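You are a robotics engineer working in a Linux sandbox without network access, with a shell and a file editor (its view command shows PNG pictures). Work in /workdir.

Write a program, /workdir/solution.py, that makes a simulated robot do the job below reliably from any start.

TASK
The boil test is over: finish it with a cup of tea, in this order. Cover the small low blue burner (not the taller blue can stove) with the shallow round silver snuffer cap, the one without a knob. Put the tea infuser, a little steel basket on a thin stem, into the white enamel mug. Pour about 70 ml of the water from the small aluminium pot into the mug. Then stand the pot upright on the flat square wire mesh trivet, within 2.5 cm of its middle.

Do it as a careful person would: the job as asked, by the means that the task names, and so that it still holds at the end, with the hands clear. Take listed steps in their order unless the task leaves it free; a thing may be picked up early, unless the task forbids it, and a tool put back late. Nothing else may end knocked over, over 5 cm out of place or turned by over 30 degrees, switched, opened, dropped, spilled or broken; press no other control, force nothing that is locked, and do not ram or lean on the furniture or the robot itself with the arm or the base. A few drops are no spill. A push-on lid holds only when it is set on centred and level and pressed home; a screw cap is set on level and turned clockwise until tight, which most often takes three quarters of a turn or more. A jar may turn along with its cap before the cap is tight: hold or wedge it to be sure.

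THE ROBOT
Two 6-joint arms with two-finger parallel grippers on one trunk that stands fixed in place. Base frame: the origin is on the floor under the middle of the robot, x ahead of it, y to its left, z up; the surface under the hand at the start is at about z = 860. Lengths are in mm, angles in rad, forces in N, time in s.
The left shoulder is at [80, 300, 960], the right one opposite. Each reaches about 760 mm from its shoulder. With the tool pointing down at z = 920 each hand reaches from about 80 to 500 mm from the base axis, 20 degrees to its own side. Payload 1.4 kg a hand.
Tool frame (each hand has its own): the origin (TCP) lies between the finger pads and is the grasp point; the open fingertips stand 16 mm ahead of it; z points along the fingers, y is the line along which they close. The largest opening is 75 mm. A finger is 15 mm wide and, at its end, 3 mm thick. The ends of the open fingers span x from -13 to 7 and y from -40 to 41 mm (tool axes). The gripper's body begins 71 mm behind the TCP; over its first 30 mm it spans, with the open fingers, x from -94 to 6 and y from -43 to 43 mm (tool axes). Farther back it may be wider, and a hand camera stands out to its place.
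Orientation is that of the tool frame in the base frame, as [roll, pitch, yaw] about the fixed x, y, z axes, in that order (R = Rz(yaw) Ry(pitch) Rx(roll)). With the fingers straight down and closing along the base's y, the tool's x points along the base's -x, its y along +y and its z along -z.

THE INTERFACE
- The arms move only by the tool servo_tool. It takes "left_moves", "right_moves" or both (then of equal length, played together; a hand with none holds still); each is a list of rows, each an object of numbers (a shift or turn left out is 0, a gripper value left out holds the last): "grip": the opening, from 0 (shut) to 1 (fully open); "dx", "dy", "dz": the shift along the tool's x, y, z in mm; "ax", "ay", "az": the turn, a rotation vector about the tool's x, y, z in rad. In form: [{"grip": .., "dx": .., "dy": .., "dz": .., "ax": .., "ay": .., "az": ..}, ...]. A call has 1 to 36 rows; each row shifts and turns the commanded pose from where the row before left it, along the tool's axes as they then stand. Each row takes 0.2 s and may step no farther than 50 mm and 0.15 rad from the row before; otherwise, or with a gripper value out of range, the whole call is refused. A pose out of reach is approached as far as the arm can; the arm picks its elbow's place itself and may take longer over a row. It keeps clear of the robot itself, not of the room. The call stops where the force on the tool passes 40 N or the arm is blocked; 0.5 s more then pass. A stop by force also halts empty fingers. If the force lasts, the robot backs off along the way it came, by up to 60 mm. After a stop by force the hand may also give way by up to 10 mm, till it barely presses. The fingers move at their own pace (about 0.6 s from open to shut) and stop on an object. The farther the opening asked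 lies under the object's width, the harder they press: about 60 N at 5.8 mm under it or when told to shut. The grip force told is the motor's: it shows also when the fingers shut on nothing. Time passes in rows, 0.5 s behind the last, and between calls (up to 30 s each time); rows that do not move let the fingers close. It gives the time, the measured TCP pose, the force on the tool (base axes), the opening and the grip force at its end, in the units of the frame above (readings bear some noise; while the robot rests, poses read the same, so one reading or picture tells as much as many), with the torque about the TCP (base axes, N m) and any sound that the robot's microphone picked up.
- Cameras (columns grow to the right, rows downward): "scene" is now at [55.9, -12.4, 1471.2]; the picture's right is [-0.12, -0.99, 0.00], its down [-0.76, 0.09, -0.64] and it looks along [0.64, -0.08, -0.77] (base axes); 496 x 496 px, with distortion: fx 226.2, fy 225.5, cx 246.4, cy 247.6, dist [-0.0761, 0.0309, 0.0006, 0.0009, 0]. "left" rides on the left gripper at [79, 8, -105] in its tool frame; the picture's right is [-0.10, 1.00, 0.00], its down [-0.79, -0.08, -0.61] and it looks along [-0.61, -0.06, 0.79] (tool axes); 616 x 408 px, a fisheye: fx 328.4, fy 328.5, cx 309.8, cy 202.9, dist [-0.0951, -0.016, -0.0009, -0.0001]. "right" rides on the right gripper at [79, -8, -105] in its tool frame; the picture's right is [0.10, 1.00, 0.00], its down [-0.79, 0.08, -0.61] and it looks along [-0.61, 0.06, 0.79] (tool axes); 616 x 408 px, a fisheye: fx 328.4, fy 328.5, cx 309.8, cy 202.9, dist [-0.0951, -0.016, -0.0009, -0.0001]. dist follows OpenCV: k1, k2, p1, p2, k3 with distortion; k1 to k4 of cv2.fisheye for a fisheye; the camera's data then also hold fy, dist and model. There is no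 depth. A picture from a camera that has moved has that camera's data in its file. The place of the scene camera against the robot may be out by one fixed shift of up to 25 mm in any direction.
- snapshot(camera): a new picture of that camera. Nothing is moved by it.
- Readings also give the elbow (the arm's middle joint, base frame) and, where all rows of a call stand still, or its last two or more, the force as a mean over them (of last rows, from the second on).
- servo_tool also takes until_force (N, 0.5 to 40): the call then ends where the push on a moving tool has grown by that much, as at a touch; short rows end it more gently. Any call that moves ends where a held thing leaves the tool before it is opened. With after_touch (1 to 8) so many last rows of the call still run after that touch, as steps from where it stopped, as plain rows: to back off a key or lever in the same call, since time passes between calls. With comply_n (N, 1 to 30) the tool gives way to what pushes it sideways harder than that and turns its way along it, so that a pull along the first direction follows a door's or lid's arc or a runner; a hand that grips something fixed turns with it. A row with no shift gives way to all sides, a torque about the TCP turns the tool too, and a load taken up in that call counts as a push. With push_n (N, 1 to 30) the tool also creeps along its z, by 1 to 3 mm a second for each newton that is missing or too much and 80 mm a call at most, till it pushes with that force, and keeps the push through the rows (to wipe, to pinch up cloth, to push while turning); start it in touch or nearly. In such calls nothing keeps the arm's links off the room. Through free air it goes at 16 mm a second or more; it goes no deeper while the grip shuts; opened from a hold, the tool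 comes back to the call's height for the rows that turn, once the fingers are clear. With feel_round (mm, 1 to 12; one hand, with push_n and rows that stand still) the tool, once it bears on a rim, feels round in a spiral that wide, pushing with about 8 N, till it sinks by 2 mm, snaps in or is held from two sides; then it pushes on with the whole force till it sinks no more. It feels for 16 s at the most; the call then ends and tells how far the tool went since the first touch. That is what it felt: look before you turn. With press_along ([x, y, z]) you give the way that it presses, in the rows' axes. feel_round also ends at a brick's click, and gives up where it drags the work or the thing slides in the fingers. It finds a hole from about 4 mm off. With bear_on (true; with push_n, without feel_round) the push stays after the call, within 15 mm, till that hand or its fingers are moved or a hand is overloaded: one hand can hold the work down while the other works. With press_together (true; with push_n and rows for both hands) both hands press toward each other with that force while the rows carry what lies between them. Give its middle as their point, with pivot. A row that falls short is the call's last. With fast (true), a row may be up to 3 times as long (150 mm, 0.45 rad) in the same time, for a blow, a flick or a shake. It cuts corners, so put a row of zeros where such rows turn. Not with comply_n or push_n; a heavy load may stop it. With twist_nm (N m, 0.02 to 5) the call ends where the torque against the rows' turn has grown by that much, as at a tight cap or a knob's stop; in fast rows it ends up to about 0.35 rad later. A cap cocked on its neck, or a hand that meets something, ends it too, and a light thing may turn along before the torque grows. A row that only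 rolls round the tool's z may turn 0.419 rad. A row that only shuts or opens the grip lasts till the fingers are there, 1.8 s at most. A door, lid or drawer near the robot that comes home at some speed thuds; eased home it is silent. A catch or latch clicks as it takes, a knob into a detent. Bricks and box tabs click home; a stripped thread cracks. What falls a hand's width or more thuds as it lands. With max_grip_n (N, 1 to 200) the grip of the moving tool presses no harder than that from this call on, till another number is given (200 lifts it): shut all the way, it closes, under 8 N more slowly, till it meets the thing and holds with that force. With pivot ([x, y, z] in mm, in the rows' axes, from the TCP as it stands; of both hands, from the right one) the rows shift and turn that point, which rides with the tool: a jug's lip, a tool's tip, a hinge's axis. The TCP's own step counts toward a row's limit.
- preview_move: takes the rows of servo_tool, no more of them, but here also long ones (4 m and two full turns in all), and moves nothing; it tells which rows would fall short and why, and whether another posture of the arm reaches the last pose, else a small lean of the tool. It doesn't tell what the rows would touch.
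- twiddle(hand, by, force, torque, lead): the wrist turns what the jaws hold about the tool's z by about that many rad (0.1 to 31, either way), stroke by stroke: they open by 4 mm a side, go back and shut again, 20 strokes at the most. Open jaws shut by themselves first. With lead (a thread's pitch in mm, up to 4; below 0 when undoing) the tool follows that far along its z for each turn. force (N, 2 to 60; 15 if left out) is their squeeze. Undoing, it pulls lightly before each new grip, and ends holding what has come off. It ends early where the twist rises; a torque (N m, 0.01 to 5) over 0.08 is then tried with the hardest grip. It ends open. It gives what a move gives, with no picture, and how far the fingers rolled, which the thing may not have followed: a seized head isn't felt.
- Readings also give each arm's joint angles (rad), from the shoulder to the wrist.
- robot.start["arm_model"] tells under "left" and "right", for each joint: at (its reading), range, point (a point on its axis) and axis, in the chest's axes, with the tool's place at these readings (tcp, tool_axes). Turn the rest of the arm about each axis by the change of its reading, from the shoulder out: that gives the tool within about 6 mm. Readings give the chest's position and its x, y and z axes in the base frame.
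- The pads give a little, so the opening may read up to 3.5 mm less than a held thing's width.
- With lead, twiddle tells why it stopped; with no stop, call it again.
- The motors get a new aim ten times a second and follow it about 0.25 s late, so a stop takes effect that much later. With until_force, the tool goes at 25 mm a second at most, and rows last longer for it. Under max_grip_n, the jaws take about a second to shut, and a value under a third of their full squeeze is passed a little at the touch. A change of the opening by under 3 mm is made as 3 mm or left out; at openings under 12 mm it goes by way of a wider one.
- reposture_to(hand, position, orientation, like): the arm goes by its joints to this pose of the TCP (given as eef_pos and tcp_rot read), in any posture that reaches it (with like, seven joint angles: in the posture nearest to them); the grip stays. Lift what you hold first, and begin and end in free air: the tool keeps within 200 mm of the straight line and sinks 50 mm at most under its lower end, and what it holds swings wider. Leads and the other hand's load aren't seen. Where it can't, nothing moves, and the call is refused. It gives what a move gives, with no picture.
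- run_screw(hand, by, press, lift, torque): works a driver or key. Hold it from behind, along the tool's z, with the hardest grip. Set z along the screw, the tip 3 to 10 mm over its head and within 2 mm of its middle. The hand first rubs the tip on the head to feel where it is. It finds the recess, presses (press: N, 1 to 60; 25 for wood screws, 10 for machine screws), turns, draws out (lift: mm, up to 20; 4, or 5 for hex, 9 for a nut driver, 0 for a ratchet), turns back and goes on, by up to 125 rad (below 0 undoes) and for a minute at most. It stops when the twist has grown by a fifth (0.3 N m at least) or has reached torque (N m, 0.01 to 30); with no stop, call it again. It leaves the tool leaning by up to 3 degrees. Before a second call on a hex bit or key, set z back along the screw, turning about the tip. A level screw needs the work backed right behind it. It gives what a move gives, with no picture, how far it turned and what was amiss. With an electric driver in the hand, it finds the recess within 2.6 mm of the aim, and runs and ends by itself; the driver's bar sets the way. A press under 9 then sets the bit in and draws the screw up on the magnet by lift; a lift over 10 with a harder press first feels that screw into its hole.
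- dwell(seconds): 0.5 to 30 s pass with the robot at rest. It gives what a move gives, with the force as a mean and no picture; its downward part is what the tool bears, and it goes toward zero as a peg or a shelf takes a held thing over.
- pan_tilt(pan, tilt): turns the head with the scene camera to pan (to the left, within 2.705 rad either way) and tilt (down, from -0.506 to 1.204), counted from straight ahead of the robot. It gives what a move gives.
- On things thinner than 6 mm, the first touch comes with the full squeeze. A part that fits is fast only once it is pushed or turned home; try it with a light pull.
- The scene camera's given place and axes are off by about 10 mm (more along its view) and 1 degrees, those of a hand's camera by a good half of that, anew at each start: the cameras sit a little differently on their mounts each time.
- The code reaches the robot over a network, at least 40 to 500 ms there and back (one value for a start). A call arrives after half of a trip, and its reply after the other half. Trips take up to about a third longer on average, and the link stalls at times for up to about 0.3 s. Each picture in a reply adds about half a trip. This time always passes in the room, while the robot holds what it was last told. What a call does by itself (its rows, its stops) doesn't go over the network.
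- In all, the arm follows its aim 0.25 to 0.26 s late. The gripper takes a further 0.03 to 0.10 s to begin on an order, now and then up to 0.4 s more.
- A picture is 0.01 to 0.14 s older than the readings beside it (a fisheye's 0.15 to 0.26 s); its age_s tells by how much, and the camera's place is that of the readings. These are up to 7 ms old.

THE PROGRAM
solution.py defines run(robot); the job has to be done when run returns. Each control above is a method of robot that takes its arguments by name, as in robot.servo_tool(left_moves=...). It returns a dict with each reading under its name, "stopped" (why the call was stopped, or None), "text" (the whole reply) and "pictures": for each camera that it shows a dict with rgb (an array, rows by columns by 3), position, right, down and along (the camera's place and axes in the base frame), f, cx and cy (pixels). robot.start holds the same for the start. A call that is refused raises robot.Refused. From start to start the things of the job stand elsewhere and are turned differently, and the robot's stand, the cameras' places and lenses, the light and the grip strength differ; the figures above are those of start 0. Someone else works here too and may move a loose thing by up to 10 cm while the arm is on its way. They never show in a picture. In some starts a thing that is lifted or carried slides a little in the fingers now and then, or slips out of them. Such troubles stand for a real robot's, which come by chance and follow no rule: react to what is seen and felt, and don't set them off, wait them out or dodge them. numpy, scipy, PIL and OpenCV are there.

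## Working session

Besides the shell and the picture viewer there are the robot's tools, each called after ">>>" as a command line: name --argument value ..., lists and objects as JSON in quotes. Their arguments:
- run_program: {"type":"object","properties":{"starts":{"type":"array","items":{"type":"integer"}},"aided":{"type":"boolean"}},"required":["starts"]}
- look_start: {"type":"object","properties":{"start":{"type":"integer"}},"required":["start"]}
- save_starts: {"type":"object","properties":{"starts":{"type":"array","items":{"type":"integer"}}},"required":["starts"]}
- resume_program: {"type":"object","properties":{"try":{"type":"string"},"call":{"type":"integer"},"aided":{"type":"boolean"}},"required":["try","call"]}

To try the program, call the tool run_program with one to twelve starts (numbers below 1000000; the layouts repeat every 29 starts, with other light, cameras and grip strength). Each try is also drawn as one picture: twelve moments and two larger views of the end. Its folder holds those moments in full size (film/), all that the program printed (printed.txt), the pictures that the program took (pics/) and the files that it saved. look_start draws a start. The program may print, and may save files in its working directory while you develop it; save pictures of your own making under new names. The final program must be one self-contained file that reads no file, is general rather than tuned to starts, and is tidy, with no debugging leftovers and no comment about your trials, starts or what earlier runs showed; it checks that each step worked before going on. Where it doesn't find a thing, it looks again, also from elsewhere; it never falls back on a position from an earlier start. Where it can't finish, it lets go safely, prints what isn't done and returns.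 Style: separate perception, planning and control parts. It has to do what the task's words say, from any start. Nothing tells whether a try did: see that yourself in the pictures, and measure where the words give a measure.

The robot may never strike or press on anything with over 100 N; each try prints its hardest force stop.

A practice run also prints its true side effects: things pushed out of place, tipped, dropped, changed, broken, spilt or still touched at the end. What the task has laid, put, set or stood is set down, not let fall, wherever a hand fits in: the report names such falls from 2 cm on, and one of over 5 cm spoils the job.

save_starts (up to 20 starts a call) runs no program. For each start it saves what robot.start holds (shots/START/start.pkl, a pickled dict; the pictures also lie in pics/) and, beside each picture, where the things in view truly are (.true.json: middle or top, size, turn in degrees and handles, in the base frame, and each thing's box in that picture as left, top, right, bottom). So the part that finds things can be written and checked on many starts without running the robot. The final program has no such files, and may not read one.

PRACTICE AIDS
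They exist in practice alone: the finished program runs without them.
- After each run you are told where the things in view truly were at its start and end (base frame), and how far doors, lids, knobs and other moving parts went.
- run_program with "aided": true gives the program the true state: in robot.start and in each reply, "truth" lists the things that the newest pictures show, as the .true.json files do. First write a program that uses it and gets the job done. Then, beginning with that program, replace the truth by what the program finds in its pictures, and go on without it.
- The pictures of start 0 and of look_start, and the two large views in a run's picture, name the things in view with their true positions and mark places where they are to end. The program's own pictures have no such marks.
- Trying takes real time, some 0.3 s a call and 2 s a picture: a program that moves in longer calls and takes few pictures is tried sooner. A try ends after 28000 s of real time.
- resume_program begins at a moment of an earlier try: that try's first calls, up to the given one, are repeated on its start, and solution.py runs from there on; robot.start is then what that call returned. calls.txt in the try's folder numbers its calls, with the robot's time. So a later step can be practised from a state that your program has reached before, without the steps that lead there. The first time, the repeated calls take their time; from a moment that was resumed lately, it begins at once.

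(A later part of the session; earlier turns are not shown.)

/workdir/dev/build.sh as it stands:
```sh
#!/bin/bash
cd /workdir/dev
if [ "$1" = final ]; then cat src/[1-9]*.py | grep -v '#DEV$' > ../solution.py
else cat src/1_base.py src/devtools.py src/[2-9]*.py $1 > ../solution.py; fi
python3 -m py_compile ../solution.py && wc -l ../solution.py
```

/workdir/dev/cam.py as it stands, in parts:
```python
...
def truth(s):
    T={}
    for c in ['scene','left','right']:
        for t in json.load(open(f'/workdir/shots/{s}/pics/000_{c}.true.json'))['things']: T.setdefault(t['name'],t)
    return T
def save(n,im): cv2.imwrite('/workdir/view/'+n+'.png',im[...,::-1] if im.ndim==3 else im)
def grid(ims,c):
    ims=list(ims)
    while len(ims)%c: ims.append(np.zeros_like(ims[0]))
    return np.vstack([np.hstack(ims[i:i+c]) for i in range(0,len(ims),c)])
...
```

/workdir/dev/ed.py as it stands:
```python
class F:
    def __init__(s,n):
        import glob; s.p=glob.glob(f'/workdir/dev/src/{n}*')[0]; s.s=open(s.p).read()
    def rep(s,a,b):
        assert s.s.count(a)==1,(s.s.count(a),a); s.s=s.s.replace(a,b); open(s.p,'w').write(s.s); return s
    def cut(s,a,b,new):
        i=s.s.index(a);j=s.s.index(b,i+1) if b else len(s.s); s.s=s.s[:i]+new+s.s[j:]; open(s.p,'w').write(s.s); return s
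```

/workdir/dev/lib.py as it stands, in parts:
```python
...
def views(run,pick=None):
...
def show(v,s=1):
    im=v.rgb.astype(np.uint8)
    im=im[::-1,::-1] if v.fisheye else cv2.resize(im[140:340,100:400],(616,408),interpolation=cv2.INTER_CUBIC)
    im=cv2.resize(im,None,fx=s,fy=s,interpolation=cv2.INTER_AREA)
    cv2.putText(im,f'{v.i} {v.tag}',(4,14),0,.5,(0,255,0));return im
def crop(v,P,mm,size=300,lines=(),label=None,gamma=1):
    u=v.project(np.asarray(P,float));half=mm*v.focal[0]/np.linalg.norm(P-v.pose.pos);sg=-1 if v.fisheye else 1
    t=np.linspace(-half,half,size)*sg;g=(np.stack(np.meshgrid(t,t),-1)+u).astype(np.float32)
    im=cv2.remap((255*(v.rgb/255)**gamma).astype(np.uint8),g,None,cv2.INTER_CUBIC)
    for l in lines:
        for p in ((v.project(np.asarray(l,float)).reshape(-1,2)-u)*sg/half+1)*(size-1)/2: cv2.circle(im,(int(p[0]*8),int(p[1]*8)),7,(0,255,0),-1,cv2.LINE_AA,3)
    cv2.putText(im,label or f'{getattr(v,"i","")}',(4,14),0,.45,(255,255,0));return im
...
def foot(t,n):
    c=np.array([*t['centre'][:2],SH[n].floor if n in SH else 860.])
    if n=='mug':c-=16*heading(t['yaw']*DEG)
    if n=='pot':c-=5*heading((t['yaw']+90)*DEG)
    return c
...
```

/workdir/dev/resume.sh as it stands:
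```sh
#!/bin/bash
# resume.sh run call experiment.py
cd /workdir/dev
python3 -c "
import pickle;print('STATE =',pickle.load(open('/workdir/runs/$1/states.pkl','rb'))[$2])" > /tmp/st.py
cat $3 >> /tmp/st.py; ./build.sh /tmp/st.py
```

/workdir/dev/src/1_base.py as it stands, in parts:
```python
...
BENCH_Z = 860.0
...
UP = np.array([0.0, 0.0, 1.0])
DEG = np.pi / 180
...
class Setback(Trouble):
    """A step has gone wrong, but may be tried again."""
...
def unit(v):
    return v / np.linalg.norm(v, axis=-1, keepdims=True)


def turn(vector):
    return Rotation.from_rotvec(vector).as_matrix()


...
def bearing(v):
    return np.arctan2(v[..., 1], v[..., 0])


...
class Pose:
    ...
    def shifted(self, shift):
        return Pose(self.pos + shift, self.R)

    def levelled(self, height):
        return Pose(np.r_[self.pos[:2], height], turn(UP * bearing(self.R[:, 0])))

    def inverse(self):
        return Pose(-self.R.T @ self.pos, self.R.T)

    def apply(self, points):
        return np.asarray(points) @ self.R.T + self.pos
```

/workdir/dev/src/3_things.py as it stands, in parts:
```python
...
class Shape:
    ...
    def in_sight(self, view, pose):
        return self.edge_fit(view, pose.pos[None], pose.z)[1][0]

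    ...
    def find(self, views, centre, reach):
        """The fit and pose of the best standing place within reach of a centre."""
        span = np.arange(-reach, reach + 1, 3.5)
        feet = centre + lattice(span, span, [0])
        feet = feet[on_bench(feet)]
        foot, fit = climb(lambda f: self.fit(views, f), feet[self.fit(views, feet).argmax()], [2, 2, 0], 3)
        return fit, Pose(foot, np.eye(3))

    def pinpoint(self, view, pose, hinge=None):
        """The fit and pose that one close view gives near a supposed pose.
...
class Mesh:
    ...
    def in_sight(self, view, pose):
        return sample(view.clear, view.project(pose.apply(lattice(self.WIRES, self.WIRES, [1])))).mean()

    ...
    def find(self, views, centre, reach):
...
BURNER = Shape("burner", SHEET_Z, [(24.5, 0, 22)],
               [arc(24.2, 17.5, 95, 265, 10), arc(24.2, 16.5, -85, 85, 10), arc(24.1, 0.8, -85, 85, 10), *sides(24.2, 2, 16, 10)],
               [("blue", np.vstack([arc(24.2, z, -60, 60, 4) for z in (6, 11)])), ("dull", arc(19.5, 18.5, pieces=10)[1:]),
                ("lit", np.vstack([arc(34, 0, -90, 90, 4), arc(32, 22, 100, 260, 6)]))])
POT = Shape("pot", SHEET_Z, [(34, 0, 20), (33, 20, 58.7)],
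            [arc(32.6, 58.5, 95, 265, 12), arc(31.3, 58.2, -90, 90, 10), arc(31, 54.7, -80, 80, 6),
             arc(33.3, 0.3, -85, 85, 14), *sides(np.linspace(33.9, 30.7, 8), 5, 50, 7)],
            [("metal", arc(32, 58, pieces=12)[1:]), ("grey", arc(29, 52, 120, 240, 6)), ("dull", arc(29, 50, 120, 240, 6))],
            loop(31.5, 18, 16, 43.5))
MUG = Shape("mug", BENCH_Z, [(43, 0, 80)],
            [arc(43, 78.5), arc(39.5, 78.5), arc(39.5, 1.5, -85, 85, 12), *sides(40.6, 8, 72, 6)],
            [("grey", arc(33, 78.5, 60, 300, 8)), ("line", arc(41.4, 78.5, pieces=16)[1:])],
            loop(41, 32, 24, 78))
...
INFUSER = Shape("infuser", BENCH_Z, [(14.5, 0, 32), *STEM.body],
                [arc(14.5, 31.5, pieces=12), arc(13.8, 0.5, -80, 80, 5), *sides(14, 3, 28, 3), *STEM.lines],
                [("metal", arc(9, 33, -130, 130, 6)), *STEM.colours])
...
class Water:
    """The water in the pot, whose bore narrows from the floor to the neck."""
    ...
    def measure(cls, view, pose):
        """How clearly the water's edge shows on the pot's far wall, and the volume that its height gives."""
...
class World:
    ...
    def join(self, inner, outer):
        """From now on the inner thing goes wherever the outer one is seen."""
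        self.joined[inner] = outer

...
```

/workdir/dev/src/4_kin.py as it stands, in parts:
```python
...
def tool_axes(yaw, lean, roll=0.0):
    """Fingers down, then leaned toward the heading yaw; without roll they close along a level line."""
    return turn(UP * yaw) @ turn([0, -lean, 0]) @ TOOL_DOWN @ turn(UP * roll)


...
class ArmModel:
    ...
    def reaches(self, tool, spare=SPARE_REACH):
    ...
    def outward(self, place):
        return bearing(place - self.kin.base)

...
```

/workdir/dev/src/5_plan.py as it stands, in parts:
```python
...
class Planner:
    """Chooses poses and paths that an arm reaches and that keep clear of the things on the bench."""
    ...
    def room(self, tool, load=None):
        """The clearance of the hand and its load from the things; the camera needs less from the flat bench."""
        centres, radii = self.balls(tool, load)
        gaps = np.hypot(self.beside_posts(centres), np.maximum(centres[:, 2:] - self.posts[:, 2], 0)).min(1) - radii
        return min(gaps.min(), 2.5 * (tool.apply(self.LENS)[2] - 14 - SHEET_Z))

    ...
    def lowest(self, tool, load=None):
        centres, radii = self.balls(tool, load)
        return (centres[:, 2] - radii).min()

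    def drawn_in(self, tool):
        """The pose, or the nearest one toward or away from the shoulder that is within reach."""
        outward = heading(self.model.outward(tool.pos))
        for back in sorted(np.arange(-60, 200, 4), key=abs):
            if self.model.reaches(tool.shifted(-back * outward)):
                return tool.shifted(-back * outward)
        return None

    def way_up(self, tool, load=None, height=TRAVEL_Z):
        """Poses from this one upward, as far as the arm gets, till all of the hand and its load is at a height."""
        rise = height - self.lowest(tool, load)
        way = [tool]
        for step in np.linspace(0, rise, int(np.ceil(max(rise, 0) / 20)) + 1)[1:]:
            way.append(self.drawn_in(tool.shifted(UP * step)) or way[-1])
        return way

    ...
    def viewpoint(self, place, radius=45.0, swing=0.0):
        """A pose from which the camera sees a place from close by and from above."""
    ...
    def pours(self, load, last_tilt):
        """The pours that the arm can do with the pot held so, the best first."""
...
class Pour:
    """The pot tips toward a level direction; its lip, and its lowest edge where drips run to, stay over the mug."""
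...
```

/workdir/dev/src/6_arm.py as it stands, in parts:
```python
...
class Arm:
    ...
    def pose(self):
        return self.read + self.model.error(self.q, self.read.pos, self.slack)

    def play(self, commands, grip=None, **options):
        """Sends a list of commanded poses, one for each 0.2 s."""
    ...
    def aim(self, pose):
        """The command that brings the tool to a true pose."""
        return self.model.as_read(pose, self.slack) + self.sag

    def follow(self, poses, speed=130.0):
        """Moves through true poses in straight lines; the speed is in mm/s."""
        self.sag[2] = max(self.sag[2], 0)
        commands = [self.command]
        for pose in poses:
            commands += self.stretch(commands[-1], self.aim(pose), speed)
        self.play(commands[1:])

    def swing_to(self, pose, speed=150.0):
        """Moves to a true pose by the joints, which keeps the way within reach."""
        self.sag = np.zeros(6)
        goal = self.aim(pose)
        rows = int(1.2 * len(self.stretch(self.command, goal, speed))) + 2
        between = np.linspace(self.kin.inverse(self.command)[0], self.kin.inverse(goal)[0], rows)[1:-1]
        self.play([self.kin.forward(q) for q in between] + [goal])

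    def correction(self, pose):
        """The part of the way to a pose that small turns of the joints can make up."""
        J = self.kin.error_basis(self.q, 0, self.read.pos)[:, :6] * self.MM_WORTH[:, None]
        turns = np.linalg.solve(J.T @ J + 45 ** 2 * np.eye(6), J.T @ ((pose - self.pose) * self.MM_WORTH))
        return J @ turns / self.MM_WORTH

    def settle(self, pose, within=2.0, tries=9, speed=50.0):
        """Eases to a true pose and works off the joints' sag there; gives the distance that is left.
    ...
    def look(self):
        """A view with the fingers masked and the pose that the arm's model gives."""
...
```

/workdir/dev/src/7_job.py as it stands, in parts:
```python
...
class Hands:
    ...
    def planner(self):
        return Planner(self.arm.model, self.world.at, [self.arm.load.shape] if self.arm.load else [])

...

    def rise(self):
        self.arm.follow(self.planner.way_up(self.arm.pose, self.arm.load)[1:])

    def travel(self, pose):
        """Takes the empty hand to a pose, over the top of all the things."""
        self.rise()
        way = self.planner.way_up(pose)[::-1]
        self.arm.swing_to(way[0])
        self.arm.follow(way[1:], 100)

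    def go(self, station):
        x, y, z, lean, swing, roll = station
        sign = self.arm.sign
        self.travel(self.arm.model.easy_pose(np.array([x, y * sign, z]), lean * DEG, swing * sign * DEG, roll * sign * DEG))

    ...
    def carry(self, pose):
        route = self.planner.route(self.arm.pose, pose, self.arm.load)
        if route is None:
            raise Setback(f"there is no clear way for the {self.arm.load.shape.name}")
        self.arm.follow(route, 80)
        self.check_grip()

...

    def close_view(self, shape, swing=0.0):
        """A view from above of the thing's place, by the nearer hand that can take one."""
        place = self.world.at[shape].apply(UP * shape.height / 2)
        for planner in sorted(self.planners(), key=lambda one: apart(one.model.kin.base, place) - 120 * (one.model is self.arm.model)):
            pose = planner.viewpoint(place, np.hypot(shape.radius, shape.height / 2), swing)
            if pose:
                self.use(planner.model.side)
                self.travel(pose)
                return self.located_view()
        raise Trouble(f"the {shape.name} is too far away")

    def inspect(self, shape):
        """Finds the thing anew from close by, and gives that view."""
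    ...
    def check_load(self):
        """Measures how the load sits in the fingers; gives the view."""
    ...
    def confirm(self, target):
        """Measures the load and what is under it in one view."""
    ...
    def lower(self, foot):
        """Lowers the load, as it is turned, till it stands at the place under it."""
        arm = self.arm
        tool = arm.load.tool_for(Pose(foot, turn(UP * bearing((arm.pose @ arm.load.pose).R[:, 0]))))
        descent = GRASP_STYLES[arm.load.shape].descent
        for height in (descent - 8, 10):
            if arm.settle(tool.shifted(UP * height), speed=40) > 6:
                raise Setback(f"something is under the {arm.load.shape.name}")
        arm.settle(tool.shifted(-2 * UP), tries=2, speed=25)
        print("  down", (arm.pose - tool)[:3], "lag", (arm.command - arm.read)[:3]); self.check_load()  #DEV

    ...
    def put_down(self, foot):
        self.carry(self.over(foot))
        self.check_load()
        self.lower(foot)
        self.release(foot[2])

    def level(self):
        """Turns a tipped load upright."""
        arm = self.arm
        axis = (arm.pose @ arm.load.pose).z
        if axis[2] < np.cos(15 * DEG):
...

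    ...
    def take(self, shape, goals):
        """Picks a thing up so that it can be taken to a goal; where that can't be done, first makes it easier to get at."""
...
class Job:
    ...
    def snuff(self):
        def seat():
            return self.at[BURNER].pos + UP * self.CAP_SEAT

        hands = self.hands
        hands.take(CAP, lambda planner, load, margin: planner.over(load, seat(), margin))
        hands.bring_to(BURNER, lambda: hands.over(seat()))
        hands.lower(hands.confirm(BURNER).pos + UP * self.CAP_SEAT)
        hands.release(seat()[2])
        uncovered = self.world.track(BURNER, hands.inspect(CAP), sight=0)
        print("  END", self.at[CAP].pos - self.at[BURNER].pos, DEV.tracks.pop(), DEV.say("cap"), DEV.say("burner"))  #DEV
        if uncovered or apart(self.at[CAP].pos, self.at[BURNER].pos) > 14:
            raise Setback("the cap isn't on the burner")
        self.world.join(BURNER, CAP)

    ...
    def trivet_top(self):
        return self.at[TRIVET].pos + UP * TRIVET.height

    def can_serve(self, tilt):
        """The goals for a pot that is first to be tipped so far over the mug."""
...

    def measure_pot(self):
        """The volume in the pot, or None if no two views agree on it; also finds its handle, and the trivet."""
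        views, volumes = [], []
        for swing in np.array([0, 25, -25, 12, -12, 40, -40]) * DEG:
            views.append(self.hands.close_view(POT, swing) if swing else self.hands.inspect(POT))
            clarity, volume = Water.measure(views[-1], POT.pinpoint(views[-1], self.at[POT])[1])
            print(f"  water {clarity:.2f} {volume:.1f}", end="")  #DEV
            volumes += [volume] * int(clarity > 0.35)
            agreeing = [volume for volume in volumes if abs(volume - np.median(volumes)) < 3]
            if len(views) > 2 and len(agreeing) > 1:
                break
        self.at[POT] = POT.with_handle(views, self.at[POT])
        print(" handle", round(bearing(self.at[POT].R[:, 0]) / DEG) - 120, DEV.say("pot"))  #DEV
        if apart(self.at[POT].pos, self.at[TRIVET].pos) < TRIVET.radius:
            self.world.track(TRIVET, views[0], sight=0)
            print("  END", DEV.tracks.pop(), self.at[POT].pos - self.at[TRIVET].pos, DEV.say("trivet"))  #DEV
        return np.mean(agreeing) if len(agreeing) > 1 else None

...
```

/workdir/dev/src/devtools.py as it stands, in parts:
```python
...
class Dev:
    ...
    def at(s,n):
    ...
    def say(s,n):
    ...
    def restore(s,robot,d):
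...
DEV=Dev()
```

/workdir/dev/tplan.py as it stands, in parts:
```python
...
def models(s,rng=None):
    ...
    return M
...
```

```bash
cd /workdir/dev && python3 sm.py 022
```

```text
## 022_start11 search 0.64 0.70 0.75 0.61 0.63 0.73 unlocated 0 mount 0.98 0.98
  pick snuffer cap c49 left l52 s-5 (13, 24, 23) ; rdy 0.69 [1.28 1.08 -0.85] ; L.63 v13[1.3, 0.1, -3.1, -0.0, -0.4] ; L.53 ; L.53 ; cfm 0.87 [-2.62 0.39 1.58] ; L.49 ; END [-13.52 -1.54 8.] bur 0.00 sight 0.0 wide 0.17 [-14 -14] cap [697, 146, 879] tilt 0 z [870, 889] burner [700, 145, 873] tilt 0 z [862, 884]
  pick infuser c104 right l44 s0 (24, 24, 16) ; rdy 0.64 [1.95 3.61 4.54] ; shut 10.2[-0.6 0.99 -3.85] ; L.73 ; L.64 v22[2.2, 0.2, -0.0, 0.0, 4.5] ; L.60 ; L.32 v24[-20.2, 0.2, 15.0, 0.0, -20.2] ; END 0.79 infuser [553, -30, 916] tilt 0 z [864, 969] mug [560, -24, 900] tilt 0 z [860, 940]
   w0.28 92.4 v27 left True 821 1495 [-1.2 -1. -0.4 0. 0.1 -0.3] 3 ;  w0.64 93.2 v28 left True 1303 2259 [0.2 0.3 -0.3 -0.1 0.1 0.] 0 ;  w0.30 90.1 v29 left True 852 1436 [-0.1 0.3 -0.1 0. -0. -0.1] 0 ;  w0.58 89.3 handle -201 pot [734, 50, 891] yaw 159.0 tilt 0 z [862, 920] ; pick pot c160 left l64 s-5 (13, 7, 41) ; rdy 0.52 [-2.65 2.07 1.02] ; L.43 ; L.41 v33[-2.3, 0.5, 1.1, 0.0, -3.4] ; L.48 ; pour c190 37.9 79.8 way 40 hand -15 ; L.43 ; cfm 0.65 [-0.51 -0.28 4.86] ; L.42 v36[2.8, 0.2, -0.1, -0.0, 3.8] ; L.46 ; L.45 ; L.45 ;  w0.64 5.1 v41 left True 878 1643 [0.1 0.7 0.1 -0.1 0.1 -0.] 1 ;  w0.69 11.1 v42 left True 1206 1680 [0. -0.3 0.4 0.1 -0.1 0.1] 1 ;  w0.63 10.3 handle -201 pot [548, 126, 891] yaw 165.0 tilt 0 z [862, 921] ; END tri 0.71 [1 0] [3.46 0.68 2.] trivet [545, 130, 861] tilt 0 z [860, 862] ; POURED 80.54846904655086
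## 022_start17 search 0.60 0.70 0.74 0.59 0.49 0.78 unlocated 0 mount 0.97 0.96
  pick snuffer cap c48 left l38 s10 (24, 24, 2) ; rdy 0.62 [-0.96 -0.06 -0.21] ; L.62 ; L.59 ; L.51 ; L.51 ; cfm 0.89 [1.67 -0.68 -0.04] ; L.50 ; END [10.11 -3.45 8.] bur 0.16 sight 1.0 wide 0.16 [-4 1] cap [622, 67, 879] tilt 0 z [870, 889] burner [619, 71, 873] tilt 0 z [862, 884]
  pick infuser c105 left l54 s0 (24, 24, 26) ; rdy 0.63 [-0.49 0.72 6.02] ; L.67 ; L.69 ; L.74 ; down[2.36 -2.46 6.12] ; L.27 ; END 0.72 infuser [438, -180, 916] tilt 0 z [864, 969] mug [436, -175, 900] tilt 0 z [860, 940]
   w0.50 94.7 v29 left True 814 1540 [0.2 -0.8 -1.3 0.1 -0.1 -0.3] 4 ;  w0.51 95.5 v30 left True 1035 2058 [-0. -0.1 0.1 0.1 0.2 -0.] 1 ;  w0.38 91.6 handle -279 pot [727, 8, 891] yaw 74.0 tilt 0 z [862, 920] ; shift pot [660. -60. 860.] ; pick pot c166 right l70 s0 (13, 7, 49) ; rdy 0.58 [-0.94 1.2 2.02] ; L.38 ; L.54 ; down[1.91 0.72 3.36] ; L.50 ; pick pot c207 right l52 s-5 (24, 24, 7) ; rdy 0.54 [-2.24 0.8 3.43] ; L.58 v38[-1.5, -0.5, 0.4, 0.0, -5.3] ; L.60 ; L.60 ; pour c233 36.6 77.4 way 81 hand 37 ; L.57 ; cfm 0.53 [-0.79 -0.14 0.88] ; L.50 ; L.58 ; L.63 ; down[3.44 3.26 6.07] ; L.62 ;  w0.12 82.3 v47 right True 803 1333 [-0.4 0.9 -0.2 -0.4 -0.2 0.] 4 ;  w0.11 82.3 v48 right True 986 1628 [-0.1 0. -1.2 -0.2 -0.1 0.1] 2 ;  w0.17 78.4 v49 right True 1043 1551 [-0.1 -0.1 -0.5 -0.2 -0.1 -0.] 1 ;  w0.11 81.5 v50 right True 1297 1882 [-0.2 0.3 -1. -0.1 -0. 0.1] 1 ;  w0.45 22.2 v51 right True 801 1110 [0.4 -0.1 0.3 -0.1 -0.1 0.] 0 ;  w0.13 112.9 v52 right True 1272 1948 [-0.2 0.3 -1.3 -0.3 -0. -0.] 3 ;  w0.08 136.4 handle -267 pot [495, 86, 891] yaw 82.0 tilt 0 z [862, 921] ; END tri 0.67 [-4 -4] [5.66 4.48 2.] trivet [495, 80, 861] tilt 0 z [860, 862] ; POURED 70.0
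## 022_start25 search 0.64 0.76 0.79 0.60 0.56 0.76 unlocated 0 mount 0.98 0.96
  pick snuffer cap c49 left l52 s10 (13, 14, 16) ; rdy 0.77 [5.22 -2.41 0.14] ; L.66 ; L.56 ; L.57 ; cfm 0.90 [-2.68 0.14 0.7] ; L.46 ; END [-0.77 1.03 8.] bur 0.00 sight 0.0 wide 0.14 [-14 -14] cap [686, 83, 879] tilt 0 z [870, 889] burner [687, 82, 873] tilt 0 z [862, 884]
  shift infuser [400. 0. 860.] ; pick infuser c107 left l28 s0 (24, 24, 0) ; rdy 0.74 [0.24 -0.56 0.36] ; L.73 ; L.73 ; down[3.99 -3.57 5.74] ; L.73 v23[6.2, 0.1, -4.6, 0.0, 3.4] ; pick infuser c145 right l32 s0 (24, 24, 4) ; rdy 0.78 [0.53 2.12 2.68] ; L.75 ; L.66 ; L.71 ; L.32 v29[-7.3, 0.0, 4.4, -0.0, -5.3] ; END 0.75 infuser [530, -267, 916] tilt 0 z [864, 969] mug [558, -264, 900] tilt 0 z [860, 940]
   w0.69 96.2 v32 right True 1445 2055 [0. -0.2 0.2 -0.1 0. 0.1] 1 ;  w0.58 97.8 v33 right True 755 1585 [-0.2 -0. -0.4 0. -0. 0.2] 1 ;  w0.67 96.2 handle -276 pot [694, -59, 891] yaw 92.0 tilt 0 z [862, 920] ; pick pot c201 right l60 s0 (24, 24, 22) ; rdy 0.62 [0.92 2.04 1.02] ; L.44 v36[-0.9, 1.0, 1.9, -0.0, -3.4] ; L.51 ; L.51 ; pour c231 36.0 76.4 way -60 hand -5 ; L.52 ; cfm 0.72 [-5.92 0.12 5.32] ; L.46 ; L.52 ; L.50 ; L.50 ;  w0.20 45.5 v45 right True 1219 1762 [-0.5 -0.4 0.5 -0.3 -0.1 -0.1] 2 ;  w0.10 82.3 v46 right True 1220 2001 [0.3 -0.6 -0.5 -0.1 0.1 0.] 1 ;  w0.09 98.5 v47 right True 1436 1956 [-0.2 -0.2 -0. -0.1 -0.1 0.] 1 ;  w0.16 46.3 v48 right True 1274 1785 [0.4 0.4 -1. -0.2 0.1 -0.] 2 ;  w0.09 98.5 v49 right True 1142 1489 [0.3 -0.5 0.8 -0.1 -0. 0.] 1 ;  w0.12 84.7 v50 right True 1076 1729 [0.3 -0.2 -0.8 -0.1 0.1 0.1] 1 ;  w0.22 136.4 handle -261 pot [546, 32, 891] yaw 109.0 tilt 0 z [862, 921] ; END tri 0.71 [-4 -4] [6.08 3.4 2.] trivet [545, 30, 861] tilt 0 z [860, 862] ; POURED 70.0
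```

```bash
cd /workdir/dev && sed -i 's/elif l.startswith(. water.): o.append(.*/elif l.startswith(" water"): o.append(re.sub(r" v\\d+ \\w+ True.*| tilt.*","",l).replace(" water ","w"))/' sm.py && cat > t1.py <<'E'
from lib import *
ims=[]
for run,I in(('022_start11',(27,29,41)),('022_start17',(28,46,47,50)),('022_start25',(31,44,45))):
  for v in views(run,lambda i,d:i in I):
    f,p=POT.find([v],foot(v.truth['pot'],'pot'),25);f,p=POT.pinpoint(v,p);c,vol=Water.measure(v,p)
    ray=unit(v.pose.pos-p.pos-UP*58)
    ims.append(crop(v,p.pos+UP*50,40,300,label=f'{v.i} {c:.2f} {vol:.0f} el{np.arcsin(ray[2])/DEG:.0f}',gamma=.75))
save('a',grid(ims,5))
E
python3 t1.py; grep -n -A8 "^pour c" ../runs/022_start25/log.txt | cut -c1-100; sed -n '232,246p' ../runs/022_start25/calls.txt | tr '\n' ';'
```

```text
111:pour c231 36.0 76.4 way -60 hand -5
112-   settle -3.9 -3.1 [-0.3 -0.2  0.3] 0.3 sag 5.7
113-  v39 load 0.52 gap 62.8 [-1.4 -0.8  1.  -0.  -3. ] vs truth [10.7  5.  -1.3] tilt 34.5/37
114-  confirm 0.72 [-5.92  0.12  5.32] vs truth [5.  6.5 5.3] tilt 0.0/0
115-   settle [-0.1  0.2  1.3] 0.5 sag 5.7
116-  v40 load 0.46 gap 62.5 [ 0.7  0.6 -0.5 -0.   0.7] vs truth [ 9.4  9.3 -3.2] tilt 52.6/55
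117-   settle -4.0 [-0.7  1.5 -0.5] 0.2 sag 2.5
118-  v41 load 0.52 gap 62.5 [-0.7 -0.9  0.3 -0.  -0.4] vs truth [7.2 4.9 3.4] tilt 0.5/4
119-  v41 tri 0.62 [4 2]
232 423.5 s servo_tool;233 428.4 s servo_tool;234 430.4 s servo_tool;235 432.4 s servo_tool;236 434.3 s servo_tool;237 435.3 s servo_tool;238 435.6 s snapshot;239 438.4 s servo_tool;240 444.9 s servo_tool;241 445.9 s servo_tool;242 446.1 s snapshot;243 450.1 s servo_tool;244 454.9 s servo_tool;245 456.9 s servo_tool;246 458.9 s servo_tool;
```

View /workdir/view/a.png

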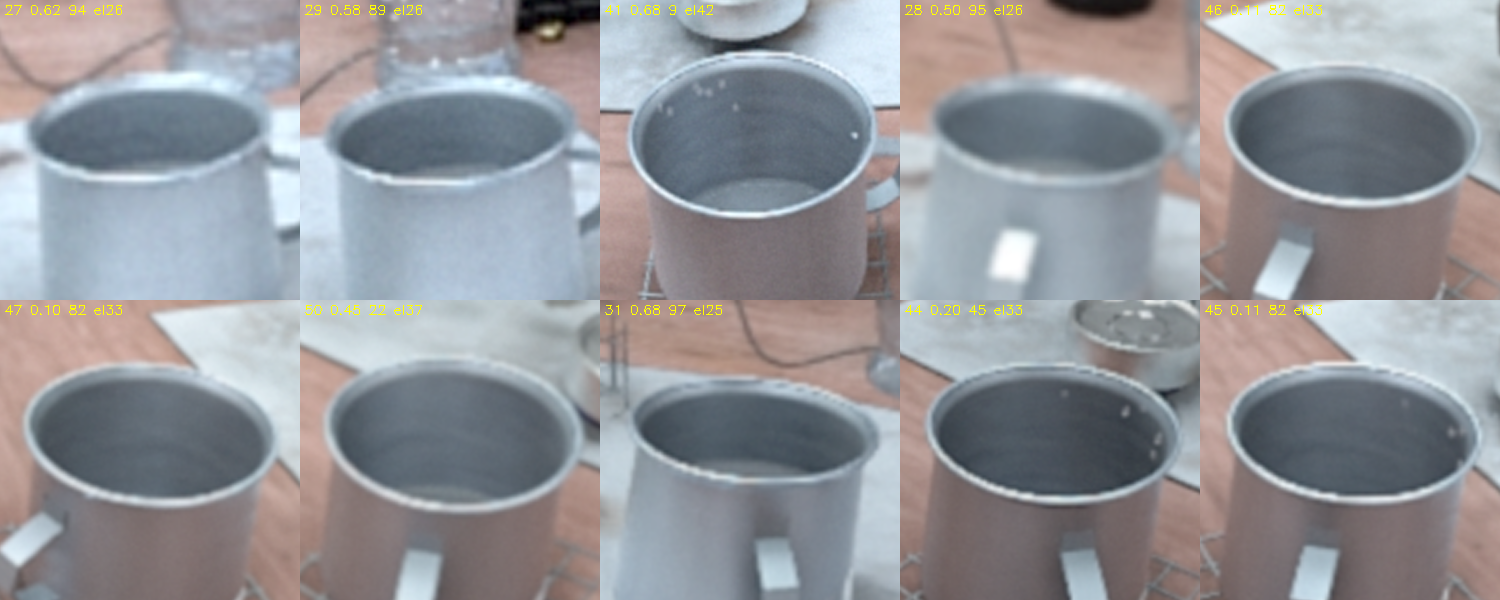

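```bash
cd /workdir/dev && python3 - <<'E'
from ed import F
F(5).cut("    def viewpoint(","    def backed_off",'''    def viewpoint(self, place, radius, swing=0.0, roll=0.0):
        """A pose from which the camera sees a place from close by and from above; a rolled hand looks down more steeply."""
        yaw = self.model.outward(place) + swing
        choices = product(np.arange(170, 450, 20), np.arange(30, 55, 3) * DEG)
        for distance, elevation in sorted(choices, key=lambda choice: choice[0] - 8 * choice[1] / DEG):
            size = np.arctan(radius / distance)
            spot = unit(np.array([-np.tan(6 * DEG + size + 0.07 * abs(roll)), np.tan(36 * DEG - size) * -np.sin(roll), 1]))
            ahead, aside, up = tool_axes(0, 0, roll) @ spot
            out = np.sqrt(np.cos(elevation) ** 2 - aside ** 2)
            axes = tool_axes(yaw - np.arctan2(aside, out), np.arctan2(out, np.sin(elevation)) - np.arctan2(ahead, -up), roll)
            tool = Pose(place - axes @ (distance * spot + self.model.mount.pos), axes)
            if self.model.reaches(tool) and self.lowest(tool) > BENCH_Z + 65 and self.room(tool) > self.AMPLE_ROOM:
                return tool
        return None

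''')
E
cat > t1.py <<'E'
from tplan import *
M=models(0);print((M[0].kin.range.T/DEG).round())
v=views('022_start25',lambda i,d:i==31)[0]
for P in([734,50],[757,-48],[545,30],[495,80],[640,100]):
  P=np.array([*P,890.]);m=M[P[1]<0];o=[]
  for roll in(0,45,70,90,-70,-90):
    t=Planner(m,{}).viewpoint(P,45,0,roll*DEG)
    if not t:o.append('-');continue
    c=t.apply(m.mount.pos)-P-UP*29;v.pose=t@v.mount
    o.append(f"{roll}: d{np.linalg.norm(c):.0f} e{np.arcsin(unit(c)[2])/DEG:.0f} x{t.pos[0]:.0f} z{Planner(m,{}).lowest(t)-860:.0f} s{POT.in_sight(v,Pose(P-UP*29,np.eye(3))):.1f}")
  print(P,' | '.join(o))
E
python3 t1.py
```

```text
[[-148.  -88.    2.  -88.    2. -118.]
 [ 173.  118.  175.   88.  178.  118.]]Traceback (most recent call last):
  File "/workdir/dev/t1.py", line 5, in <module>
    P=np.array([*P,890.]);m=M[P[1]<0];o=[]
                            ~^^^^^^^^
TypeError: list indices must be integers or slices, not numpy.bool
```

```bash
cd /workdir/dev && sed -i 's/M\[P\[1\]<0\]/M[int(P[1]<0)]/' t1.py && python3 t1.py | tail -5
```

```text
[734.  50. 890.] 0: d277 e25 x618 z143 s1.0 | 45: d257 e24 x639 z114 s1.0 | 70: d234 e30 x663 z106 s1.0 | 90: d230 e40 x673 z111 s1.0 | -70: d216 e27 x676 z102 s1.0 | -90: d193 e32 x707 z88 s0.9
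[757. -48. 890.] 0: d316 e25 x608 z165 s1.0 | 45: d277 e25 x637 z135 s1.0 | 70: d217 e23 x694 z99 s1.0 | 90: d252 e37 x696 z137 s1.0 | -70: d235 e27 x679 z102 s1.0 | -90: d232 e37 x689 z107 s1.0
[545.  30. 890.] 0: d152 e34 x534 z70 s1.0 | 45: d171 e38 x536 z73 s1.0 | 70: d188 e45 x535 z89 s0.9 | 90: d167 e48 x541 z67 s0.9 | -70: d170 e41 x529 z80 s0.9 | -90: d167 e48 x549 z80 s0.9
[495.  80. 890.] 0: d148 e47 x495 z70 s1.0 | 45: d167 e48 x496 z77 s1.0 | 70: d167 e48 x499 z72 s0.9 | 90: d167 e48 x491 z67 s0.9 | -70: d167 e48 x479 z81 s0.9 | -90: d167 e48 x499 z80 s0.9
[640. 100. 890.] 0: d213 e33 x586 z116 s1.0 | 45: d175 e28 x616 z67 s0.9 | 70: d191 e39 x615 z85 s0.9 | 90: d168 e45 x631 z66 s0.9 | -70: d172 e35 x621 z78 s0.9 | -90: d207 e49 x627 z117 s1.0
```

```bash
cd /workdir/dev && python3 - <<'E'
from ed import F
F(5).rep('''    def viewpoint(''','''    def swing(self, start, end):
        """A way for the empty hand over the top of all the things; it goes by the joints, which keeps it within reach."""
        up, down, kin = self.way_up(start), self.way_up(end)[::-1], self.model.kin
        between = np.linspace(kin.inverse(up[-1])[0], kin.inverse(down[0])[0], 7)[1:-1]
        return up[1:] + [self.way_up(self.drawn_in(pose) or pose)[-1] for pose in map(kin.forward, between)] + down

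    def viewpoint(''')
F(6).cut("    def swing_to(","    def correction(","")
f=F(7)
f.cut("    def rise(self):","    def go(",'''    def travel(self, pose):
        self.arm.sag = np.zeros(6)
        self.arm.follow(self.planner.swing(self.arm.pose, pose))

''')
f.rep("def close_view(self, shape, swing=0.0):","def close_view(self, shape, swing=0.0, roll=0.0):").rep("shape.height / 2), swing)","shape.height / 2), swing, roll)")
f.rep("arm.settle(tool.shifted(-2 * UP), tries=2, speed=25)","arm.settle(tool.shifted(-UP), tries=4, speed=25)")
f.rep('''        hands.lower(hands.confirm(BURNER).pos + UP * self.CAP_SEAT)
''','''        burner = hands.confirm(BURNER)
        self.at[BURNER] = burner.levelled(BURNER.floor)
        hands.lower(burner.pos + UP * self.CAP_SEAT)
''').rep("self.at[BURNER].pos) > 14:\n            raise Setback(\"the cap","self.at[BURNER].pos) > 20:\n            raise Setback(\"the cap")
f.cut("        views, volumes = [], []","        self.at[POT] = POT.with_handle",'''        views, volumes = [self.hands.inspect(POT)], []
        for roll, swing in product([90, -90], [0, 25, -25]):
            views.append(self.hands.close_view(POT, swing * DEG, roll * DEG))
            clarity, volume = Water.measure(views[-1], POT.pinpoint(views[-1], self.at[POT])[1])
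            print(f"  water {clarity:.2f} {volume:.1f}", end="")  #DEV
            volumes += [volume] * int(clarity > 0.35)
            agreeing = [volume for volume in volumes if abs(volume - np.median(volumes)) < 3]
            if len(volumes) > 2 and len(agreeing) > 1:
                break
''')
E
cat > x4.py <<'E'
def _run(robot):
    J=DEV.restore(robot,STATE);H=J.hands;arm=H.arm
    plan=next(H.planner.pours(arm.load,76.4*DEG));print(bearing(plan.way)/DEG)
    plan=Pour(Planner(arm.model,{**J.at,MUG:H.confirm(MUG)},[POT]),arm.load,plan.upright,plan.way)
    arm.follow([plan.tool(t*DEG) for t in(25,10,0)],60)
    t=plan.tool(0).shifted([-110,60,0]);arm.follow([t,t.shifted(-30*UP)],60)
    for k in range(2):
        c=arm.command;arm.play([c@Pose(np.zeros(3),turn(UP*a*DEG)) for a in np.arange(1,11)*5.5]);print(DEV.say('pot'))
    c=arm.command;arm.play([c]*10)
    ax=(arm.pose@arm.load.pose).z;print(ax)
    arm.play([c+np.r_[0,0,0,0,-a*DEG,0] for a in np.arange(1,9)*3]);arm.play([arm.command]*20);H.check_load()
E
./resume.sh 022_start25 238 x4.py
```

```text
1844 ../solution.py
```

>>> resume_program --try "022_start25" --call 239 --aided true

```text
start 25: the program ran to its end; ended at 454 s after 6 calls; force stops 0; side effects: pot tipped; spilled 81 ml or g; pot is still touched; something was spilt; picture: runs/023_start25/film.png
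truly, at the start (base frame, mm): silver snuffer cap middle [680.0, 168.0, 871.0], turned -71.0 degrees; small blue burner middle [687.0, 82.0, 873.0], turned -114.0 degrees; steel tea infuser middle [485.0, 232.0, 912.0], turned 49.0 degrees; enamel mug middle [558.0, -264.0, 900.0], turned -4.0 degrees; aluminium pot middle [694.0, -59.0, 891.0], turned 92.0 degrees; mesh trivet top top [545.0, 30.0, 862.0], turned -90.0 degrees; scale power button middle [719.0, -182.0, 876.0], slid to -0.0 (shut 0.0, open 2.0); teaspoon middle [655.0, -500.0, 867.0], turned -87.0 degrees; scale tare button middle [743.0, -265.0, 876.0], slid to -0.0 (shut 0.0, open 2.0); square mesh trivet middle [545.0, 30.0, 861.0], turned -90.0 degrees; white bottle cap middle [790.0, -345.0, 867.0], turned -90.0 degrees; black digital scale middle [786.0, -207.0, 869.0], turned -74.0 degrees; lighter trigger middle [667.0, 490.0, 881.0], slid to -0.0 (shut 0.0, open 3.0); green long lighter middle [669.0, 463.0, 870.0], turned -86.0 degrees
truly, at the end (base frame, mm): silver snuffer cap middle [686.0, 83.0, 879.0], turned -88.0 degrees; small blue burner middle [687.0, 82.0, 873.0], turned -114.0 degrees; steel tea infuser middle [530.0, -267.0, 916.0], turned -19.0 degrees; enamel mug middle [558.0, -264.0, 900.0], turned -4.0 degrees; aluminium pot middle [434.0, -173.0, 980.0], turned -26.0 degrees; mesh trivet top top [545.0, 30.0, 862.0], turned -90.0 degrees; square mesh trivet middle [545.0, 30.0, 861.0], turned -90.0 degrees; scale power button middle [719.0, -182.0, 876.0], slid to -0.0 (shut 0.0, open 2.0); scale tare button middle [743.0, -265.0, 876.0], slid to -0.0 (shut 0.0, open 2.0); black digital scale middle [786.0, -207.0, 869.0], turned -74.0 degrees; aluminium heat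 sheet middle [744.0, 29.0, 861.0], turned -90.0 degrees; green long lighter middle [669.0, 463.0, 870.0], turned -86.0 degrees; white bottle cap middle [790.0, -345.0, 867.0], turned -90.0 degrees; teaspoon middle [655.0, -500.0, 867.0], turned -87.0 degrees
truly, parts that move: scale power button slides from 0 (shut) to 2 (open) mm: -0 at the start, -0 to -0 on the way, -0 at the end; scale tare button slides from 0 (shut) to 2 (open) mm: -0 at the start, -0 to -0 on the way, -0 at the end; lighter trigger slides from 0 (shut) to 3 (open) mm: -0 at the start, -0 to -0 on the way, -0 at the end; stopwatch start button slides from 0 (shut) to 2 (open) mm: -0 at the start, -0 to -0 on the way, -0 at the end; stopwatch reset button slides from 0 (shut) to 2 (open) mm: -0 at the start, -0 to -0 on the way, -0 at the end
CRASH Traceback (most recent call last):
  File "solution.py", line 166, in run
    try: main(s.wrap(robot))
         ~~~~^^^^^^^^^^^^^^^
  File "solution.py", line 1841, in _run
    c=arm.command;arm.play([c@Pose(np.zeros(3),turn(UP*a*DEG)) for a in np.arange(1,11)*5.5]);print(DEV.say('pot'))
                  ~~~~~~~~^^^^^^^^^^^^^^^^^^^^^^^^^^^^^^^^^^^^^^^^^^^^^^^^^^^^^^^^^^^^^^^^^^^
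  File "solution.py", line 1325, in play
    raise Setback(f"the {self.side} arm stopped: {self.stopped}")
<run_path>.Setback: the right arm stopped: it fell short
```

```bash
cd /workdir && cat runs/023*/log.txt | cut -c1-200
```

```text
-59.96908121482489
  v0 load 0.47 gap 62.8 [ 0.5  0.9 -0.4  0.   0.4] vs truth [ 9.7  6.4 -1.5] tilt 36.4/39
  confirm 0.61 [-1.68 -0.56 -1.91] vs truth [ 9.3  5.8 -1.9] tilt 0.0/0
pot [424.0, -174.0, 966.0] yaw 28.0 tilt 44 z [909.0, 1022.0]
  STOP 6 right [ 430.2 -185.   985.1] t: 453.7
left_eef_pos: [304.0, 431.2, 1060.8]
left_tcp_rot: [3.103, 0.147, -2.728]
left_force: [0.4, -0.3, 0.6]
left_moment: [0.02, 0.0, 0.0]
left_finger_gap: 75.0
left_grip_force: 0.1
left_joint angles: [-0.466, 0.101, 0.0, 1.377, 1.515, 1.602, -0.052]
left_elbow: [102.0, 321.0, 1223.0]
right_eef_pos: [427.3, -192.9, 976.7]
right_tcp_rot: [2.248, -0.15, 1.344]
right_force: [3.2, 1.7, 0.8]
right_m
Traceback (most recent call last):
  File "solution.py", line 166, in run
    try: main(s.wrap(robot))
         ~~~~^^^^^^^^^^^^^^^
  File "solution.py", line 1841, in _run
    c=arm.command;arm.play([c@Pose(np.zeros(3),turn(UP*a*DEG)) for a in np.arange(1,11)*5.5]);print(DEV.say('pot'))
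                  ~~~~~~~~^^^^^^^^^^^^^^^^^^^^^^^^^^^^^^^^^^^^^^^^^^^^^^^^^^^^^^^^^^^^^^^^^^^
  File "solution.py", line 1325, in play
    raise Setback(f"the {self.side} arm stopped: {self.stopped}")
<run_path>.Setback: the right arm stopped: it fell short
```

```bash
cd /workdir/dev && cat > x4.py <<'E'
def dump(H):
    arm=H.arm;J=DEV.J
    W={**J.at,MUG:Pose(np.array([400,-130,830.]),np.eye(3)),INFUSER:Pose(np.array([0,0,0.]),np.eye(3))}
    plan=next(Planner(arm.model,W,[POT]).pours(arm.load,100*DEG))
    H.carry(plan.tool(0));arm.follow([plan.tool(t*DEG) for t in range(0,103,6)],80);arm.play([arm.command]*20);H.check_load()
def _run(robot):
    J=DEV.J=DEV.restore(robot,STATE);H=J.hands;arm=H.arm
    H.level();dump(H)
E
./resume.sh 022_start25 238 x4.py
```

```text
1841 ../solution.py
```

>>> resume_program --try "022_start25" --call 239 --aided true

```text
start 25: the program ran to its end; ended at 462 s after 7 calls; force stops 0; side effects: pot tipped; spilled 96 ml or g; pot is still touched; something was spilt; picture: runs/024_start25/film.png
truly, at the start (base frame, mm): silver snuffer cap middle [680.0, 168.0, 871.0], turned -71.0 degrees; small blue burner middle [687.0, 82.0, 873.0], turned -114.0 degrees; steel tea infuser middle [485.0, 232.0, 912.0], turned 49.0 degrees; enamel mug middle [558.0, -264.0, 900.0], turned -4.0 degrees; aluminium pot middle [694.0, -59.0, 891.0], turned 92.0 degrees; mesh trivet top top [545.0, 30.0, 862.0], turned -90.0 degrees; scale power button middle [719.0, -182.0, 876.0], slid to -0.0 (shut 0.0, open 2.0); teaspoon middle [655.0, -500.0, 867.0], turned -87.0 degrees; scale tare button middle [743.0, -265.0, 876.0], slid to -0.0 (shut 0.0, open 2.0); square mesh trivet middle [545.0, 30.0, 861.0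], turned -90.0 degrees; white bottle cap middle [790.0, -345.0, 867.0], turned -90.0 degrees; black digital scale middle [786.0, -207.0, 869.0], turned -74.0 degrees; lighter trigger middle [667.0, 490.0, 881.0], slid to -0.0 (shut 0.0, open 3.0); green long lighter middle [669.0, 463.0, 870.0], turned -86.0 degrees
truly, at the end (base frame, mm): silver snuffer cap middle [686.0, 83.0, 879.0], turned -88.0 degrees; small blue burner middle [687.0, 82.0, 873.0], turned -114.0 degrees; enamel mug middle [558.0, -264.0, 900.0], turned -4.0 degrees; aluminium pot middle [389.0, -131.0, 967.0], turned 48.0 degrees; mesh trivet top top [545.0, 30.0, 862.0], turned -90.0 degrees; square mesh trivet middle [545.0, 30.0, 861.0], turned -90.0 degrees; scale power button middle [719.0, -182.0, 876.0], slid to -0.0 (shut 0.0, open 2.0); aluminium heat sheet middle [744.0, 29.0, 861.0], turned -90.0 degrees; black digital scale middle [786.0, -207.0, 869.0], turned -74.0 degrees; green long lighter middle [669.0, 463.0, 870.0], turned -86.0 degrees; white bottle cap middle [790.0, -345.0, 867.0], turned -90.0 degrees; small mesh pot stand middle [789.0, 68.0, 880.0], turned -62.0 degrees
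truly, parts that move: scale power button slides from 0 (shut) to 2 (open) mm: -0 at the start, -0 to -0 on the way, -0 at the end; scale tare button slides from 0 (shut) to 2 (open) mm: -0 at the start, -0 to -0 on the way, -0 at the end; lighter trigger slides from 0 (shut) to 3 (open) mm: -0 at the start, -0 to -0 on the way, -0 at the end
```

```bash
cd /workdir && tail -5 runs/024*/log.txt | cut -c1-200
```

```text
  v0 load 0.48 gap 62.4 [-0.2 -0.6  0.1  0.   0.4] vs truth [ 4.4  8.8 -6.4] tilt 101.1/104
```

```bash
cd /workdir/dev && python3 - <<'E'
s=open('x4.py').read()
s=s[:s.index('def _run')]+'''def _run(robot):
    J=DEV.J=DEV.restore(robot,STATE);H=J.hands;arm=H.arm
    plan=next(H.planner.pours(arm.load,76.4*DEG))
    plan=Pour(Planner(arm.model,{**J.at,MUG:H.confirm(MUG)},[POT]),arm.load,plan.upright,plan.way)
    arm.play([arm.aim(t) for t in stroke(plan)],fast=FAST);H.check_load();H.level()
    H.put_down(J.trivet_top())
    for r in(90,-90):
        v=H.close_view(POT,0,r*DEG);print('water',Water.measure(v,POT.pinpoint(v,POT.find([v],J.at[POT].pos,20)[1])[1]))
    DEV.tag='after';H.close_view(MUG,0,90*DEG);H.travel(H.planner.viewpoint(J.at[MUG].pos-plan.way*70,60,0,90*DEG));H.arm.look();DEV.tag=''
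    H.take(POT,J.can_serve(0));dump(H)
'''
open('x4.py','w').write(s)
E
cat > pud.py <<'E'
from lib import *
ims=[]
for r in sys.argv[1:]:
  for v in views(r+'*',lambda i,d:d['tag']=='after'): ims.append(show(v,.9))
save('a',grid(ims,2))
E
cat x4.py - > /tmp/x.py <<'E'
FAST=False
def stroke(p): return p.stroke(36*DEG,72*DEG)
E
./resume.sh 022_start25 238 /tmp/x.py
```

```text
1850 ../solution.py
```

>>> resume_program --try "022_start25" --call 239 --aided true

```text
start 25: the program ran to its end; ended at 572 s after 60 calls; force stops 0; side effects: pot tipped; spilled 23 ml or g; pot is still touched; tea infuser is still touched; mug is still touched; something was spilt; picture: runs/025_start25/film.png
truly, at the start (base frame, mm): silver snuffer cap middle [680.0, 168.0, 871.0], turned -71.0 degrees; small blue burner middle [687.0, 82.0, 873.0], turned -114.0 degrees; steel tea infuser middle [485.0, 232.0, 912.0], turned 49.0 degrees; enamel mug middle [558.0, -264.0, 900.0], turned -4.0 degrees; aluminium pot middle [694.0, -59.0, 891.0], turned 92.0 degrees; mesh trivet top top [545.0, 30.0, 862.0], turned -90.0 degrees; scale power button middle [719.0, -182.0, 876.0], slid to -0.0 (shut 0.0, open 2.0); teaspoon middle [655.0, -500.0, 867.0], turned -87.0 degrees; scale tare button middle [743.0, -265.0, 876.0], slid to -0.0 (shut 0.0, open 2.0); square mesh trivet middle [545.0, 30.0, 861.0], turned -90.0 degrees; white bottle cap middle [790.0, -345.0, 867.0], turned -90.0 degrees; black digital scale middle [786.0, -207.0, 869.0], turned -74.0 degrees; lighter trigger middle [667.0, 490.0, 881.0], slid to -0.0 (shut 0.0, open 3.0); green long lighter middle [669.0, 463.0, 870.0], turned -86.0 degrees
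truly, at the end (base frame, mm): silver snuffer cap middle [686.0, 83.0, 879.0], turned -88.0 degrees; small blue burner middle [687.0, 82.0, 873.0], turned -114.0 degrees; steel tea infuser middle [530.0, -264.0, 917.0], turned -19.0 degrees; enamel mug middle [558.0, -264.0, 900.0], turned -4.0 degrees; aluminium pot middle [386.0, -128.0, 974.0], turned 36.0 degrees; mesh trivet top top [544.0, 31.0, 862.0], turned -90.0 degrees; square mesh trivet middle [544.0, 31.0, 861.0], turned -90.0 degrees; scale power button middle [719.0, -182.0, 876.0], slid to -0.0 (shut 0.0, open 2.0); aluminium heat sheet middle [744.0, 29.0, 861.0], turned -90.0 degrees; black digital scale middle [786.0, -207.0, 869.0], turned -74.0 degrees; green long lighter middle [669.0, 463.0, 870.0], turned -86.0 degrees
truly, parts that move: scale power button slides from 0 (shut) to 2 (open) mm: -0 at the start, -0 to -0 on the way, -0 at the end; scale tare button slides from 0 (shut) to 2 (open) mm: -0 at the start, -0 to -0 on the way, -0 at the end; lighter trigger slides from 0 (shut) to 3 (open) mm: -0 at the start, -0 to -0 on the way, -0 at the end
```

```bash
cd /workdir/dev && grep -v settle ../runs/025*/log.txt | cut -c1-130; cat x4.py - > /tmp/x.py <<'E'
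FAST=True
def stroke(p): return [p.tool(t*DEG) for t in np.linspace(36,77,15)[1:]]+[p.tool(t*DEG,20) for t in(62,48,40,40,40)]
E
./resume.sh 022_start25 238 /tmp/x.py
```

```text
  v0 load 0.53 gap 62.8 [-0.6 -0.9  0.1  0.  -0.7] vs truth [10.   4.6 -2. ] tilt 35.8/39
  confirm 0.62 [-1.68 -0.56 -1.91] vs truth [ 9.3  5.8 -1.9] tilt 0.0/0
  v1 load 0.48 gap 62.5 [ 0.   1.8 -0.2  0.  -1.1] vs truth [ 8.9  8.6 -1.8] tilt 47.3/51
  v2 load 0.46 gap 62.5 [ 1.8 -0.7  0.7 -0.   5.6] vs truth [5.7 7.9 0.6] tilt 4.6/6
  down [0.91 1.06 1.42] lag [ 0.31  1.78 -2.57]
  v3 load 0.50 gap 62.5 [-0.4 -0.  -0.2  0.  -0.8] vs truth [6.1 8.  1.2] tilt 1.5/1
water (np.float32(0.4840771), np.float64(28.90429525123495))
water (np.float32(0.7323307), np.float64(29.741601944074514))
  v8 pot 0.72 [ 0 -2] | snu 0.62 [6 2]
pick pot c40 right lean 46 swing 0 (24, 24, 0)
  v9 ready 0.66 [0.95 2.15 0.16] vs truth [7.2 8.6 0.5] tilt 0.0/0
  shut 61.9 [-1.21  0.26  0.92] lag [ 0.03  4.6  -0.4 ] vs truth [7.2 8.6 0.5] tilt 0.0/0
  v10 load 0.66 gap 61.9 [ 0.7  0.9 -1.1 -0.  -1.1] vs truth [5.3 8.2 1.6] tilt 0.7/0
  v11 load 0.64 gap 61.8 [ 2.   0.7 -2.9 -0.   3.4] vs truth [ 6.4  9.5 -3.9] tilt 102.8/101
1850 ../solution.py
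```

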